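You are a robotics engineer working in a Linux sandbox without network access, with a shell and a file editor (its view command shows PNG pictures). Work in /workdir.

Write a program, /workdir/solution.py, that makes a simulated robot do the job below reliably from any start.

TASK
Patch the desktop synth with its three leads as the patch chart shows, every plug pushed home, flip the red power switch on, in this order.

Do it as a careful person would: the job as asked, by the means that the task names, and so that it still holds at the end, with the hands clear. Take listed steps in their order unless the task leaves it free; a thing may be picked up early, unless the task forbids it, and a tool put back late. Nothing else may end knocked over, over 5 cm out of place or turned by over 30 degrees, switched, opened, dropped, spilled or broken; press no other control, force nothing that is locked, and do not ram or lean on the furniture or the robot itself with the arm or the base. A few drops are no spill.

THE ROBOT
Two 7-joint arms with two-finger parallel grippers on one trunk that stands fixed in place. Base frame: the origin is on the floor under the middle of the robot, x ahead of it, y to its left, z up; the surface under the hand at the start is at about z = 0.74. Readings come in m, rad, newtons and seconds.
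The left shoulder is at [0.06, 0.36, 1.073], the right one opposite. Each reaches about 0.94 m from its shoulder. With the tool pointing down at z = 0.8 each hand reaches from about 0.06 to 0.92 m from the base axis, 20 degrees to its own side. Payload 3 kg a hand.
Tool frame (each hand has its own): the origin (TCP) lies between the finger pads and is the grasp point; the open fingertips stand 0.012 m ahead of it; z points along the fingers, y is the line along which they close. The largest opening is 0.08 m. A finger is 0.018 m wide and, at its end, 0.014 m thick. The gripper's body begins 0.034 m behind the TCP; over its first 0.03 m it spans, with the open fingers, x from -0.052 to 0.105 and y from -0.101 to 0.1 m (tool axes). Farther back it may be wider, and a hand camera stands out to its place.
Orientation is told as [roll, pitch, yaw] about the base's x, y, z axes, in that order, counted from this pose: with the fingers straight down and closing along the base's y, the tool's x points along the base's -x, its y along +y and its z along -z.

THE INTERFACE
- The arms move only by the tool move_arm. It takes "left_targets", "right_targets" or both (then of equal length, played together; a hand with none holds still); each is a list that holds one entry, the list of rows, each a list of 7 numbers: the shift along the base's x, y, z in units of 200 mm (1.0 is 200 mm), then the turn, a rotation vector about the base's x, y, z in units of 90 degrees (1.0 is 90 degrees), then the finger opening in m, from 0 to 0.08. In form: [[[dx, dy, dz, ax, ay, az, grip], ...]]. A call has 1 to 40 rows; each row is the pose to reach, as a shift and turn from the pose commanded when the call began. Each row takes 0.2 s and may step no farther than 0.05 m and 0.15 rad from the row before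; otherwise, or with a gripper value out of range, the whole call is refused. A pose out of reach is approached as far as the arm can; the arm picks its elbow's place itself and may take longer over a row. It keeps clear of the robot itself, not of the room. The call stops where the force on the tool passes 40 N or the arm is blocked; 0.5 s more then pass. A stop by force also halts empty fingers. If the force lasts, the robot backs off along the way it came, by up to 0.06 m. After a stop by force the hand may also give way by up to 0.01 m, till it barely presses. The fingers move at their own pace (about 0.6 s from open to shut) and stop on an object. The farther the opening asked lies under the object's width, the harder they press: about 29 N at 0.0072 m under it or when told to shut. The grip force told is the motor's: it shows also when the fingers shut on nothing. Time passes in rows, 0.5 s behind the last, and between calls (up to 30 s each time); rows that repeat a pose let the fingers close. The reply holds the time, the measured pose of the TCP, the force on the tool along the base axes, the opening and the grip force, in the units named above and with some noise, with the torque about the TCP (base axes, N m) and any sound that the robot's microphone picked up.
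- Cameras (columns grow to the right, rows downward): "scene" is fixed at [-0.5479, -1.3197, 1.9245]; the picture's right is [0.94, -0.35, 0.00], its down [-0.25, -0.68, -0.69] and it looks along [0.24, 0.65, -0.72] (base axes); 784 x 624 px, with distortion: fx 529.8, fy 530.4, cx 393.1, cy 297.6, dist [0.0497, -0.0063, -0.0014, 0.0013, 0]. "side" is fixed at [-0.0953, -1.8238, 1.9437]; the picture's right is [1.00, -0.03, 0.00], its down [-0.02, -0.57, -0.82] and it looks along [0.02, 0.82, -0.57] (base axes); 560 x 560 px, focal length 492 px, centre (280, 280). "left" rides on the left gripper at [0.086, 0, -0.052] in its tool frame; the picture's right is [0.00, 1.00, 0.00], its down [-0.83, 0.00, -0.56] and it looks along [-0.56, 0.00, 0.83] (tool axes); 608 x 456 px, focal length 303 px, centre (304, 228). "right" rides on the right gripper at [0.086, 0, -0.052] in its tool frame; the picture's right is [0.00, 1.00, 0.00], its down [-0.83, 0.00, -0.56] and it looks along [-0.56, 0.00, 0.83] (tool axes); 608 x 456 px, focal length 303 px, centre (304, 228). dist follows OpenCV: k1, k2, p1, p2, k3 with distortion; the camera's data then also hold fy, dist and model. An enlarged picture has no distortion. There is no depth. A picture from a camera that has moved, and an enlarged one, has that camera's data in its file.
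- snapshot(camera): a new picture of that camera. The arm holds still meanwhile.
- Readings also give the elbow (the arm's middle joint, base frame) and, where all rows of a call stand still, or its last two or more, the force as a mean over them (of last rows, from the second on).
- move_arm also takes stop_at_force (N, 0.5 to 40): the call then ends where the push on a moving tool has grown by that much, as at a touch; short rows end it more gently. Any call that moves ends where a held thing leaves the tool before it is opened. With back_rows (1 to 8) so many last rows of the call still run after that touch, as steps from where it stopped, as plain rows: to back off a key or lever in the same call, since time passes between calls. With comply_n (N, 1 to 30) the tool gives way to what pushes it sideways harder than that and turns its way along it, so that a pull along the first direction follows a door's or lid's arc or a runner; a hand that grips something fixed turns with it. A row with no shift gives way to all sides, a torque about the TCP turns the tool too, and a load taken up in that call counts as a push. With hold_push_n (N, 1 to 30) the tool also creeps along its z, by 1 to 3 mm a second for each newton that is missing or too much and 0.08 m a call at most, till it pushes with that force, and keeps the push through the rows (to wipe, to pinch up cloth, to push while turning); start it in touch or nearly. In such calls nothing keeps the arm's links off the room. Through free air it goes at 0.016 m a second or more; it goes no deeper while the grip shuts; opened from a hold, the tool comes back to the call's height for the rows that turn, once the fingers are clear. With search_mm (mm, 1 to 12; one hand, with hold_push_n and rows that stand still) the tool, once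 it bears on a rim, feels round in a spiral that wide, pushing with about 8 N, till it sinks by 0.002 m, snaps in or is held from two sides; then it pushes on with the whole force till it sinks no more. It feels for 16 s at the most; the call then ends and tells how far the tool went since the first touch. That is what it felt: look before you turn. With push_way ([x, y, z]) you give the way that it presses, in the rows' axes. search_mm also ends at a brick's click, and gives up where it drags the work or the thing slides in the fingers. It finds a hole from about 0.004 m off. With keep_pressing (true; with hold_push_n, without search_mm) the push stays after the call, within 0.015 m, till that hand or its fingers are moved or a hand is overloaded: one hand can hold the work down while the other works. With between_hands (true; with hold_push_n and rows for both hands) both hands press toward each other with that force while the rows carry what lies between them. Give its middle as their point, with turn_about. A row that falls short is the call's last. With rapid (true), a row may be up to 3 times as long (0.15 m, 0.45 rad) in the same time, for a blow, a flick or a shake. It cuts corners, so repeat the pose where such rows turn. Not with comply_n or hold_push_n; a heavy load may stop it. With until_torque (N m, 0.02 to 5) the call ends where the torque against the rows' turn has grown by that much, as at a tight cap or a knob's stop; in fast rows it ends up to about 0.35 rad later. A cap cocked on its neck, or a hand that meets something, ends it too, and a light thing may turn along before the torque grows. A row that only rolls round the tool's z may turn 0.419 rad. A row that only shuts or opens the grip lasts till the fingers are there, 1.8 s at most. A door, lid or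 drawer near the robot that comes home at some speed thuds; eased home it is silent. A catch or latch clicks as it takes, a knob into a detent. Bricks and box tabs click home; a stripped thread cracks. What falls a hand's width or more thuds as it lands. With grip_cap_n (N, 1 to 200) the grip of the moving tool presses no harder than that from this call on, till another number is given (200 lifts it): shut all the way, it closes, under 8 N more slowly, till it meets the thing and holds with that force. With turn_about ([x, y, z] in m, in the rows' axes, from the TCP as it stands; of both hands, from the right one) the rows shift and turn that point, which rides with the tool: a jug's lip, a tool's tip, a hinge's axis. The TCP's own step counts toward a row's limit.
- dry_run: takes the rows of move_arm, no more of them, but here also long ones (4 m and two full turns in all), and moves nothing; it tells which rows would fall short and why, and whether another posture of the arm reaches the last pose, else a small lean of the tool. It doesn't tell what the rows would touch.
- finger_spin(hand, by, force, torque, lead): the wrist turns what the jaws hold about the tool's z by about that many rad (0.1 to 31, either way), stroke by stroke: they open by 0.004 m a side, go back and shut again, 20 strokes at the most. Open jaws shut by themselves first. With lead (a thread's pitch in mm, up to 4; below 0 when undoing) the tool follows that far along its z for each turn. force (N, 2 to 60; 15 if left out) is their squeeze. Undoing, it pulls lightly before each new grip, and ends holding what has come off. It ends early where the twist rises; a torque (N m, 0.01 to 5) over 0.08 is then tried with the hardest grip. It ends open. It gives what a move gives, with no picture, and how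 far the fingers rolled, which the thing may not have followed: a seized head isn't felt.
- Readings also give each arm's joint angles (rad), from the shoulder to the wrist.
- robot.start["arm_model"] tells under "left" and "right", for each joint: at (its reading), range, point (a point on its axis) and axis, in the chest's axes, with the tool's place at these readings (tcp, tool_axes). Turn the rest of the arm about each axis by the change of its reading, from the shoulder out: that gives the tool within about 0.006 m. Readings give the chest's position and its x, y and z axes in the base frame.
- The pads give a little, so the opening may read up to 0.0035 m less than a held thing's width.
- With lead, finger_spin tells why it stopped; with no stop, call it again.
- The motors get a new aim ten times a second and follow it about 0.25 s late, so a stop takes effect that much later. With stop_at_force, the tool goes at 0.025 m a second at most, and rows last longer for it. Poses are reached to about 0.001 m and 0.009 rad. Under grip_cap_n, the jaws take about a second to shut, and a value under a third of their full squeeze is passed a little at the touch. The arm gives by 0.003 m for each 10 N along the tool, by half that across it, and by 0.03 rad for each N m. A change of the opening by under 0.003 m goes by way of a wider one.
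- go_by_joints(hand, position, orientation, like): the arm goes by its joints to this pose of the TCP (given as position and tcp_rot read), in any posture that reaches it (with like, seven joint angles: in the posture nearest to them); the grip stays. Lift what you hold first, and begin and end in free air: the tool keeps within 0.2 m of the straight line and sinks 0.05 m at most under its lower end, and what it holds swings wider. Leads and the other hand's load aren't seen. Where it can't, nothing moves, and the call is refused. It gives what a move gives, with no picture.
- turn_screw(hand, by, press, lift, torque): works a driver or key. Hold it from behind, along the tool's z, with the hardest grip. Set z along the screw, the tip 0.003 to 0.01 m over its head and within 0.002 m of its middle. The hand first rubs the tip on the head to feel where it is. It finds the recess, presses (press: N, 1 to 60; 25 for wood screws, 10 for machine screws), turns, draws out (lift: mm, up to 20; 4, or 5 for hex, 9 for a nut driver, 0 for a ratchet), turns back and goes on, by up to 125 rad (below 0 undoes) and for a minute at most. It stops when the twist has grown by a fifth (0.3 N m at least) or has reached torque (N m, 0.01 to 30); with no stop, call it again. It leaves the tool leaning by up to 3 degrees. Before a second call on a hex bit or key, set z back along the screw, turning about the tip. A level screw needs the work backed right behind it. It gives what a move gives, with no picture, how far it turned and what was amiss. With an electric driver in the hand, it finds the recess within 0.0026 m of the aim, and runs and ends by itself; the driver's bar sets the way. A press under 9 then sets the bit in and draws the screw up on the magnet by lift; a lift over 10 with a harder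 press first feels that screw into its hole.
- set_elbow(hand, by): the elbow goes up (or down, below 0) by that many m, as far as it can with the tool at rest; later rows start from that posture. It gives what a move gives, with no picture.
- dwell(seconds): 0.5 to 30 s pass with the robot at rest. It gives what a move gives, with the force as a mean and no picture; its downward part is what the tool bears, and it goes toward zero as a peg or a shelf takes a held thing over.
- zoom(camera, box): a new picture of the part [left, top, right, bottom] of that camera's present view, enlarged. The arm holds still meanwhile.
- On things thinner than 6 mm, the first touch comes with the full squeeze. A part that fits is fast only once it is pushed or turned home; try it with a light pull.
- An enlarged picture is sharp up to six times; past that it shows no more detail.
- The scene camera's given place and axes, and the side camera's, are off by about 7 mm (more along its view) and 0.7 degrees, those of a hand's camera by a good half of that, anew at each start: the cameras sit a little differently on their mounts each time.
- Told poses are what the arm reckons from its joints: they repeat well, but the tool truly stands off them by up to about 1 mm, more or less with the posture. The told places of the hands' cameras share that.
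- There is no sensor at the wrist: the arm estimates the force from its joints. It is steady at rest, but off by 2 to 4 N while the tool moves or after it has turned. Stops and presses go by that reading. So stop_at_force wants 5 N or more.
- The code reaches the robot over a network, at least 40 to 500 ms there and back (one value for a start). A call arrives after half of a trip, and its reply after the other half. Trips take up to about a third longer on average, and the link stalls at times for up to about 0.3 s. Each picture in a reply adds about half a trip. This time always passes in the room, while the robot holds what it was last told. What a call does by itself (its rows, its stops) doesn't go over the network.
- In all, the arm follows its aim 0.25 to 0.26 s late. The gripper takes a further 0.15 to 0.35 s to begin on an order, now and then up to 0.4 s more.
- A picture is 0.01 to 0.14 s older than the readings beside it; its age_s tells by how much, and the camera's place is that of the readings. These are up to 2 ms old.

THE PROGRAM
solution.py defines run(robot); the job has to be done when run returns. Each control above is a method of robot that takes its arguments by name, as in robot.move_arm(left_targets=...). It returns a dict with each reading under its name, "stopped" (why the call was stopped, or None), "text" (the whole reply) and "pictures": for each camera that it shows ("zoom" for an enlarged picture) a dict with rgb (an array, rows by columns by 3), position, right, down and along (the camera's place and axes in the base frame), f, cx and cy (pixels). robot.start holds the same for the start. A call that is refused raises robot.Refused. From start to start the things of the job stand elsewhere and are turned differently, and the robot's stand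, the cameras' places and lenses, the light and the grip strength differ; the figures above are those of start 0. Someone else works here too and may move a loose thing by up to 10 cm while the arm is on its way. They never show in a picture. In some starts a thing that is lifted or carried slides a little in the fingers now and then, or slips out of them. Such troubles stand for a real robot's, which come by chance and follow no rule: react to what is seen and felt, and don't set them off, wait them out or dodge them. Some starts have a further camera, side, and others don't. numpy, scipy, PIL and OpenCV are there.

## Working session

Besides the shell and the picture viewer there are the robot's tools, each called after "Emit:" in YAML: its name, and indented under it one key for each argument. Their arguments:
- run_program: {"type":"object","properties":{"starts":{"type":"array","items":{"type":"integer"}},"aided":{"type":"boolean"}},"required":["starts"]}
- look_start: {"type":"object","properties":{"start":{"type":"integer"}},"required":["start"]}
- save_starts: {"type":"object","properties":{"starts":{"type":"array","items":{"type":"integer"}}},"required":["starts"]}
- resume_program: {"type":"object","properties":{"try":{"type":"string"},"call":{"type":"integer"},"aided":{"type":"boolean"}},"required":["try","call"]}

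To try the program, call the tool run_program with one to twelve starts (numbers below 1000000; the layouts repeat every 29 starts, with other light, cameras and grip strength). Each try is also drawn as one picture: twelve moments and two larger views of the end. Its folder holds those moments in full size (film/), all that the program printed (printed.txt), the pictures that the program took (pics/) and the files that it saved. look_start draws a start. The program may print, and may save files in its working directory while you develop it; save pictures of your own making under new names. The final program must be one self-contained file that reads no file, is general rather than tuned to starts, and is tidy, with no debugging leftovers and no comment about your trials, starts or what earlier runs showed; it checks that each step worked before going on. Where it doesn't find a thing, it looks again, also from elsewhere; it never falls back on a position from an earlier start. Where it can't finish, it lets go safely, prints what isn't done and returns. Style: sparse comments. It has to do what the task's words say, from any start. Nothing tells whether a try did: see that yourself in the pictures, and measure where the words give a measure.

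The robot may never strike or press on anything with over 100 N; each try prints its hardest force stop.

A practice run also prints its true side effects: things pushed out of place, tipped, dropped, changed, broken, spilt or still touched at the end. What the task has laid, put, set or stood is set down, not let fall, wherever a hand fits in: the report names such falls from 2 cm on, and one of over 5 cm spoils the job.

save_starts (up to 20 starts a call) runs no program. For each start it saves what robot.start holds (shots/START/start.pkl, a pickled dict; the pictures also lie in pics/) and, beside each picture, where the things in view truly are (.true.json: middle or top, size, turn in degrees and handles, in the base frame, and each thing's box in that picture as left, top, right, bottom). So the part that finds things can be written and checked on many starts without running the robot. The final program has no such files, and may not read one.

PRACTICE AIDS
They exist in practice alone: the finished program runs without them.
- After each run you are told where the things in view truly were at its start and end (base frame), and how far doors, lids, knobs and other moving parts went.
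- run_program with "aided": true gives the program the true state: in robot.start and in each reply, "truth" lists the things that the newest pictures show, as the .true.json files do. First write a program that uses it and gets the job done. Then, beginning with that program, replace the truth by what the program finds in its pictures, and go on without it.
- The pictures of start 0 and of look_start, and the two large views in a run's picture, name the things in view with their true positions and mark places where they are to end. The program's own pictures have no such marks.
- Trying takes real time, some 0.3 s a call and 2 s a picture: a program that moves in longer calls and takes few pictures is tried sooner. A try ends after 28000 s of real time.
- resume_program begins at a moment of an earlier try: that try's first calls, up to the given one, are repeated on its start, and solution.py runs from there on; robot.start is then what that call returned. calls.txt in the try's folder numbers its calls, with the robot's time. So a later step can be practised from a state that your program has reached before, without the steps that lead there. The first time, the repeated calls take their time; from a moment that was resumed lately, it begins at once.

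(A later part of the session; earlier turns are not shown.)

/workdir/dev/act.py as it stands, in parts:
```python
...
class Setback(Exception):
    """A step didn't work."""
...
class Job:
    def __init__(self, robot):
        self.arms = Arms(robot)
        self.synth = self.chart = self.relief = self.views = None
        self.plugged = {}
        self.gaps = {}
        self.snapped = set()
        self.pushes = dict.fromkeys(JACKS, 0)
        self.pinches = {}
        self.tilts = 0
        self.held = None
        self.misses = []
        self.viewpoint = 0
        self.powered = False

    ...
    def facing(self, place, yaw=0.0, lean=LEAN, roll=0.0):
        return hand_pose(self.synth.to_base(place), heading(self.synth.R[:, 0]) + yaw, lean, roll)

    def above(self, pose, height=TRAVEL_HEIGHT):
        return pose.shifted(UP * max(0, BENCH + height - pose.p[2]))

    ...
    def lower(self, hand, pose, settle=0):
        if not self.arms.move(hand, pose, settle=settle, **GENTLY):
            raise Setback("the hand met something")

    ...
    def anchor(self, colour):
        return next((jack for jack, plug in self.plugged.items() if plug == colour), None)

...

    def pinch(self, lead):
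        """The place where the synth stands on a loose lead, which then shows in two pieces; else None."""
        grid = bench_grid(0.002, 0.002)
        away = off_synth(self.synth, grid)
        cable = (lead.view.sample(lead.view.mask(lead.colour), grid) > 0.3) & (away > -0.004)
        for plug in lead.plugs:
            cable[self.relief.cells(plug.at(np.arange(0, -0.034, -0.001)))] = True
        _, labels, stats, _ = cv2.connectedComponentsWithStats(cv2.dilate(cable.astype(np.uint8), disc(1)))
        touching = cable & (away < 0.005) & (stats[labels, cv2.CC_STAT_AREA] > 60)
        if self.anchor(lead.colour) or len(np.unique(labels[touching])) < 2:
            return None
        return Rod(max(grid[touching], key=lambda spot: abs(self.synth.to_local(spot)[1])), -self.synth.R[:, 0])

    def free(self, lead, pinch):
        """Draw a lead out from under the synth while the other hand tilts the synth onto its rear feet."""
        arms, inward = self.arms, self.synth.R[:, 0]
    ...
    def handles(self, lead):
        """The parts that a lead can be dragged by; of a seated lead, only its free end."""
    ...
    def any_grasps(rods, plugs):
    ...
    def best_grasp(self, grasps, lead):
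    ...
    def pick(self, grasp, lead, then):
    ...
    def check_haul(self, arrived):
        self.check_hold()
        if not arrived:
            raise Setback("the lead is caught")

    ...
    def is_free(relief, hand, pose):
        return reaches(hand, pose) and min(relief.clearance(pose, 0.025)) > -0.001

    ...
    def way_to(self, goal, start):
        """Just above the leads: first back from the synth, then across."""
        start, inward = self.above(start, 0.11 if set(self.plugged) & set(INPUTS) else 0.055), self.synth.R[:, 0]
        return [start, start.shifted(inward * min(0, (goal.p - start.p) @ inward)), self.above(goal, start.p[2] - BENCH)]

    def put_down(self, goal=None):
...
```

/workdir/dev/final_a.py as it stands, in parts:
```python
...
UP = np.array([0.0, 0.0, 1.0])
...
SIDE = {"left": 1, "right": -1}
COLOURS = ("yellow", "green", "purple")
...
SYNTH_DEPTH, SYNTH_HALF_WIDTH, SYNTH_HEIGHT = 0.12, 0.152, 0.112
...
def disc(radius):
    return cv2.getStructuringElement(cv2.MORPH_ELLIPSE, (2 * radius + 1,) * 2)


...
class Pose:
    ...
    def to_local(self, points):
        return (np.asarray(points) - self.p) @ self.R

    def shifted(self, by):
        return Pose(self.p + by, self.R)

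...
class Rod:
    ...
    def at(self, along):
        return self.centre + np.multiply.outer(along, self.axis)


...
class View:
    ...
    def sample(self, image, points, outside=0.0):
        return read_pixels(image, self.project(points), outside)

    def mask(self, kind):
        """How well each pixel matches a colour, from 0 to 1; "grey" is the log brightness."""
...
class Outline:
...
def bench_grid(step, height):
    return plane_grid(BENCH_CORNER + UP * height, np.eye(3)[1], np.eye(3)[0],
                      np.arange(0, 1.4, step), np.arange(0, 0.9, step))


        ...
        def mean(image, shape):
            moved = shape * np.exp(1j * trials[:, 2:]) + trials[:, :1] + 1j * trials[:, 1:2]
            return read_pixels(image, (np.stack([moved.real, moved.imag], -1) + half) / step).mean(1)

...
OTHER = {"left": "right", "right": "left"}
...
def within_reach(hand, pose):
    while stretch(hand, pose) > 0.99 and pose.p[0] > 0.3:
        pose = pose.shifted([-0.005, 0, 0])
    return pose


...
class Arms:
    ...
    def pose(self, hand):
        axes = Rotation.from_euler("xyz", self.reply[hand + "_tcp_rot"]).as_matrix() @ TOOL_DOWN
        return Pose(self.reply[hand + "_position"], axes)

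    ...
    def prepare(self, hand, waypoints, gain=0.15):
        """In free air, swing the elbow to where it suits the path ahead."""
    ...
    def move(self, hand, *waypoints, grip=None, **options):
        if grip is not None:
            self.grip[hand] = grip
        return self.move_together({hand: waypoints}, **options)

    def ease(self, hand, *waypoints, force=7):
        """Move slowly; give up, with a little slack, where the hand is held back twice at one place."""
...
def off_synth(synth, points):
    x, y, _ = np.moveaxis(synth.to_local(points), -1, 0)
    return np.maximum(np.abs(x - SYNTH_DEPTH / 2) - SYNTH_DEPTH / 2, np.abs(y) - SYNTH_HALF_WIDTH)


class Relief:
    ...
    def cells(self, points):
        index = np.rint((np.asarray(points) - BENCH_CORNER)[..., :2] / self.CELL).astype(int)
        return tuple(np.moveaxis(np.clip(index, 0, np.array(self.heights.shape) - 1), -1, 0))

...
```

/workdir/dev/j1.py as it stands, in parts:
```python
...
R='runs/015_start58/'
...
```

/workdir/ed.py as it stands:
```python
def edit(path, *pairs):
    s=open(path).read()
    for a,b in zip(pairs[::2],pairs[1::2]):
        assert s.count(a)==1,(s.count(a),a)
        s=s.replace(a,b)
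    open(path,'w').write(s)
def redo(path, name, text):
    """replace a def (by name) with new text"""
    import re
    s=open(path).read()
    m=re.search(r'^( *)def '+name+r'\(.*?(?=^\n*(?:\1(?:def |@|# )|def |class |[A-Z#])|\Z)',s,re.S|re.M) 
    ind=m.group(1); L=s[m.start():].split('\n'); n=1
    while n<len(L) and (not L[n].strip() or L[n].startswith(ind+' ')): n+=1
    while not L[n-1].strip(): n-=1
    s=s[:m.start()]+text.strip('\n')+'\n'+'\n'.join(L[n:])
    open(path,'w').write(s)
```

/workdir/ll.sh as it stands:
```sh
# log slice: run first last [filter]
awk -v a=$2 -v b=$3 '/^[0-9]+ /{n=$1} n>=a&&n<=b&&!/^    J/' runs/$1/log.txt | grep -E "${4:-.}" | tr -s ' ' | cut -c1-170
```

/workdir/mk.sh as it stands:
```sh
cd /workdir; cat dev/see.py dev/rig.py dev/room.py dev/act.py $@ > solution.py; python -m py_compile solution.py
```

View /workdir/v/a.png

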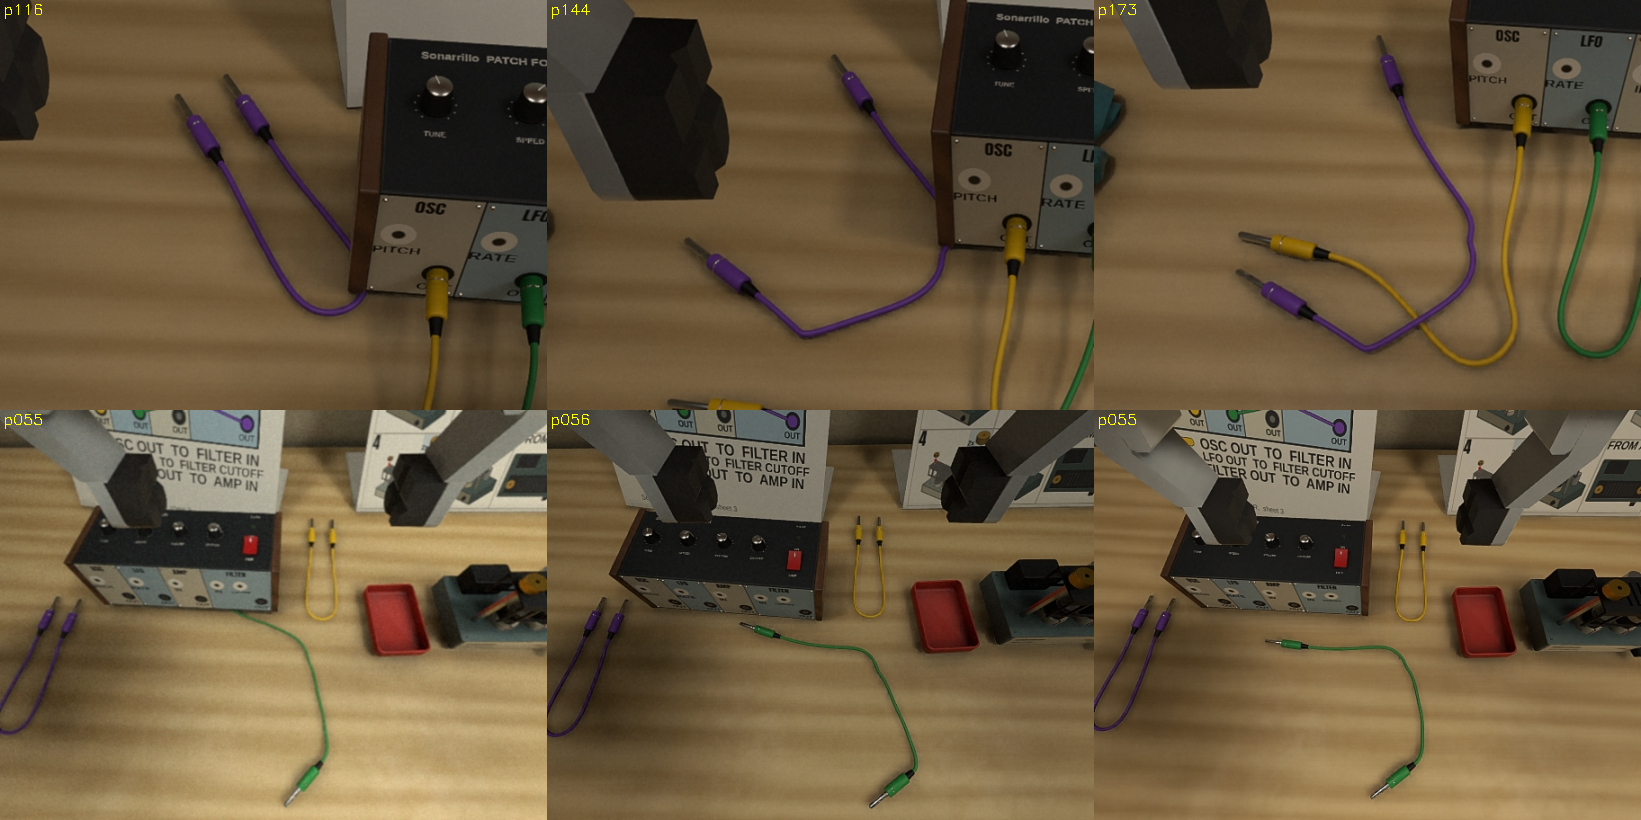

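```bash
cd /workdir && python - <<'E'
from ed import *
redo('dev/act.py','pinch','''
    def pinch(self, lead):
        """The side on which the synth stands on a loose lead, which then shows in two pieces or lacks a plug; else None."""
        grid = bench_grid(0.002, 0.002)
        away = off_synth(self.synth, grid)
        cable = (lead.view.sample(lead.view.mask(lead.colour), grid) > 0.3) & (away > -0.004)
        for plug in lead.plugs:
            cable[self.relief.cells(plug.at(np.arange(0, -0.034, -0.001)))] = True
        _, labels, stats, _ = cv2.connectedComponentsWithStats(cv2.dilate(cable.astype(np.uint8), disc(1)))
        touching = cable & (away < 0.005) & (stats[labels, cv2.CC_STAT_AREA] > 60)
        swallowed = self.tilts[lead.colour] > 0 and len(lead.plugs) < 2
        if self.anchor(lead.colour) or len(np.unique(labels[touching])) + swallowed < 2:
            return None
        return "left" if self.synth.to_local(grid[touching].mean(0))[1] > 0 else "right"
''')
redo('dev/act.py','free','''
    def free(self, lead, hand):
        """Draw a lead out from under the synth while the other hand tilts the synth onto its rear feet."""
        arms, helper, side = self.arms, OTHER[hand], SIDE[hand]
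        inward, outward = self.synth.R[:, 0], side * self.synth.R[:, 1]
        outermost = sorted(lead.plugs, key=lambda plug: plug.centre @ outward)[-1:]
        grasp = self.best_grasp([g for g in self.any_grasps(self.handles(lead), outermost) if g.hand == hand], lead)
        if grasp is None or self.tilts[lead.colour] > 3:
            raise Setback(f"the {lead.colour} lead is stuck under the synth")
        ready, goal = self.pull_out(grasp, inward, outward)
        self.pick(grasp, lead, [ready, goal])
        self.check_haul(arms.ease(hand, *self.way_to(ready, grasp.pose)))
        touch = self.facing([-0.015, -0.02 * side, SYNTH_HEIGHT - 0.006], lean=0.6, roll=0.45 * side)
        before = touch.shifted(-0.015 * inward)
        aloft = within_reach(helper, self.above(before.shifted(-0.05 * outward)))
        arms.prepare(helper, [aloft, before, touch])
        arms.move(helper, aloft, grip=0.0)
        self.lower(helper, before, settle=2)
        self.tilts[lead.colour] += 1
        if arms.move(helper, touch, touch.shifted(0.017 * inward + 0.015 * UP), step=0.002, stop_at_force=22):
            arms.ease(hand, goal)
        arms.move(helper, touch, before, step=0.002)
        arms.move(helper, aloft, step=0.02)
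        self.put_down(arms.aim[hand].shifted(UP * (grasp.pose.p[2] - arms.aim[hand].p[2])))

    def pull_out(self, grasp, inward, outward):
        """Where to hold a trapped lead out of the other hand's way, and where to pull it to."""
        corner = self.synth.p + SYNTH_HALF_WIDTH * outward
        length = np.linalg.norm(grasp.pose.p - corner)
        places = [Pose(corner + share * length * (np.sin(angle) * outward - np.cos(angle) * inward) + 0.045 * UP, grasp.pose.R)
                  for share in (0.8, 0.95) for angle in (0.55, 0.8, 0.3, 1.1, 0)]
        ready = next((place for place in places if self.is_free(self.relief, grasp.hand, place)), self.above(grasp.pose, 0.045))
        goals = [ready.shifted(aside * outward - min(back, ready.p[0] - 0.4) * inward)
                 for back, aside in ((0.17, 0.1), (0.2, 0.05), (0.2, 0), (0.13, 0))]
        return ready, next((goal for goal in goals if self.is_free(self.relief, grasp.hand, goal)), goals[-1])
''')
edit('dev/act.py','self.tilts = 0','self.tilts = dict.fromkeys(COLOURS, 0)')
E
sh mk.sh dev/hook.py; sh ll.sh 031_start380 196 266 'push|enter|fit_held|measure' | cut -c1-150 | head -60; sh ll.sh 031_start409 180 192 | cut -c1-150
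```

```text
196 snapshot left measure<insert
197 zoom left measure<insert
# 197 t480 fit_held_plug purple -> P[-67, -125, 55]0/1 1.2957399
198 t483 enter<insert r [652.5 -75.5 785.9] [ 0. -29.1 -5.4] F [0.9, -0.9, -0.2] w12.2
199 t486 enter<insert r [672.5 -77.6 786.6] [ 0.2 -29.4 -5.3] F [-4.1, 1.0, -1.8] w12.2
200 snapshot left enter<insert
# 200 t486 enter right FILTER OUT -> True
201 t488 push<insert r [684.9 -80.3 786.1] [ 0. -29.1 -5.4] F [0.4, -1.6, 0.3] w12.2
# 201 push<insert !! ["stopped in row 7 (right hand): the force on the tool changed by as much as was asked; the commanded pose now lies on the row's 
202 t490 push<insert r [684.9 -78.4 787. ] [ 0.1 -29.6 -5.4] F [1.4, -1.5, 1.1] w18.4
203 t491 push<insert r [684.6 -79.6 786.6] [ 0. -29.5 -5.3] F [0.4, -2.0, 0.6] w12.2
204 t492 push<insert r [684.6 -79.6 786.5] [ -0.1 -29.6 -5.3] F [-4.3, -4.7, 1.2] w12.2
205 t494 push<insert r [691.1 -80.3 786. ] [ -0.3 -29.7 -5. ] F [-11.4, -7.1, 1.4] w12.2
206 t495 push<insert r [693.5 -80.4 785.9] [ -0.3 -29.6 -4.9] F [-9.8, -5.5, -1.2] w12.2
207 t496 push<insert r [696.3 -80.4 785.6] [ -0.3 -29.6 -4.8] F [-11.3, -8.2, -0.7] w12.2
208 t497 leave<push r [696.3 -80.5 785.4] [ -0.2 -29.8 -4.8] F [-1.8, -5.5, -0.4] w12.2
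209 t498 leave<push r [696.2 -80.7 785.5] [ -0.2 -29.8 -5. ] F [1.3, -0.6, 0.6] w21.2
210 t500 leave<push r [682.2 -77.6 826.7] [ 0. -30.2 -4.5] F [-0.2, -0.1, -2.2] w21.2
230 t541 push<press_home r [703.8 -85.9 781.2] [ -0.6 -29.9 -0.9] F [-1.2, -2.0, 0.8] w12.6
# 230 push<press_home !! ["stopped in row 4 (right hand): the force on the tool changed by as much as was asked; the commanded pose now lies on the ro
231 t542 push<press_home r [704. -84.4 782.8] [ -0.2 -30. -1.1] F [-0.9, 0.3, -0.4] w18.4
232 t544 push<press_home r [703.7 -85.7 782.1] [ -0.3 -29.9 -1.1] F [-0.5, -0.5, 1.0] w12.2
233 t545 push<press_home r [703.7 -85.6 782.2] [ 0. -29.7 -1.4] F [-8.0, -6.1, -2.5] w12.2
234 t546 push<press_home r [707. -85.8 782.5] [ 0. -29.8 -1.2] F [3.6, -0.8, 0.5] w12.2
# 234 push<press_home !! ["stopped in row 4 (right hand): the force on the tool changed by as much as was asked; the commanded pose now lies on the ro
235 t548 push<press_home r [707.4 -86. 782.2] [ -0.2 -29.7 -0.9] F [3.1, -2.9, 0.2] w12.2
# 235 push<press_home !! ["stopped in row 5 (right hand): the force on the tool changed by as much as was asked; the commanded pose now lies on the ro
236 t549 push<press_home r [708.1 -86.2 782.1] [ -0.2 -29.6 -0.9] F [-0.5, -2.0, -0.4] w12.2
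# 236 push<press_home !! ["stopped in row 4 (right hand): the force on the tool changed by as much as was asked; the commanded pose now lies on the ro
237 t550 leave<push r [708. -86. 781.8] [ -0.2 -30. -1.2] F [0.6, -1.2, 0.3] w12.2
238 t551 leave<push r [707.8 -84.8 783. ] [ -0.1 -30. -1.2] F [-1.4, 0.0, -1.8] w21.2
239 t553 leave<push r [693.9 -85.2 822.3] [ -0.2 -30. -1.3] F [1.4, -1.2, 0.4] w21.2
258 t592 push<press_home r [707.8 -88.4 780.5] [ -0.1 -29.5 0.9] F [-0.7, 0.1, 0.9] w12.2
# 258 push<press_home !! ["stopped in row 3 (right hand): the force on the tool changed by as much as was asked; the commanded pose now lies on the ro
259 t594 push<press_home r [707.7 -88.3 780.5] [ 0. -30. 0.8] F [-0.9, -0.3, -0.1] w18.4
260 t595 push<press_home r [707.7 -88.4 780.4] [ 0. -30. 0.8] F [-0.9, -0.1, -0.6] w12.2
261 t596 push<press_home r [707.9 -88.3 780.4] [ 0. -30. 0.8] F [0.7, -0.7, 0.7] w12.2
# 261 push<press_home !! ["stopped in row 3 (right hand): the force on the tool changed by as much as was asked; the commanded pose now lies on the ro
262 t597 push<press_home r [707.8 -88.3 780.4] [ 0. -30. 1.3] F [-0.5, -0.2, 1.9] w18.4
263 t598 push<press_home r [707.8 -88.1 780.4] [ 0. -30. 1.3] F [0.0, -0.2, 1.9] w12.2
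264 t600 push<press_home r [718.2 -88. 780.7] [ -0.1 -29.8 1.2] F [-1.2, -0.4, -1.0] w12.2
# 264 push<press_home !! ['heard: snap', "stopped in row 9 (right hand): the force on the tool changed by as much as was asked; the commanded pose now
265 t601 leave<push r [718.2 -88. 780.7] [ -0.1 -29.8 1.2] F [-0.8, -0.4, -0.8] w12.2
266 t602 leave<push r [718.2 -87.9 780.7] [ -0.1 -29.8 1.2] F [-0.9, -0.8, -1.1] w21.2
180 zoom right straddle<pick
181 t427 straddle<pick r [581.3 314.6 772.6] [ 0. -29.9 61.5] F [2.5, -1.6, 1.6] w19.4
182 t429 straddle<pick r [580.7 315.6 760. ] [ 0.1 -30.2 61.5] F [-1.7, -1.6, 4.7] w19.8
183 t432 pick<bring r [581.6 314.9 756.1] [ -0.3 -29.9 61.9] F [-0.2, -0.5, -2.0] w14.0
184 t434 pick<bring r [581.6 314.9 756.1] [ -0.4 -29.8 61.9] F [-0.3, -0.3, -2.0] w13.0
185 t436 bring<patch r [581.6 314.7 794.7] [ -0.3 -29.8 61.9] F [-1.1, 1.0, -2.0] w13.0
186 t438 bring<patch r [571.6 315.6 813.1] [ -0.4 -29.9 61.9] F [1.6, -1.5, -0.9] w13.0
187 t446 bring<patch r [479. 311. 974.5] [ 2.8 -19.1 25.6] F [-1.7, 0.7, 1.3] w13.0
# 187 bring<patch !! ["stopped in row 40 (right hand): the force on the tool changed by as much as was asked; the commanded pose now lies on the row's
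188 t447 bring<patch r [484.4 311.5 963.9] [ 2.9 -19.9 28.1] F [-1.0, 0.3, 1.2] w13.0
# 188 bring<patch !! ['heard: thud']
189 t455 bring<patch r [ 392.7 312.4 1119.8] [ 0.1 -9.8 -4. ] F [-4.6, 0.3, -1.4] w13.0
190 t464 bring<patch r [ 468. 130.5 1120.6] [ 0.2 -9.8 -4. ] F [1.4, 1.2, -1.1] w13.0
191 t473 bring<patch r [ 544.5 -53.1 1119.5] [ 0.2 -9.8 -4. ] F [-1.2, 0.8, 0.6] w13.0
192 t477 bring<patch r [ 576.3 -130.7 1120.2] [ 0.2 -9.8 -4. ] F [-0.3, -0.1, -0.7] w13.0
```

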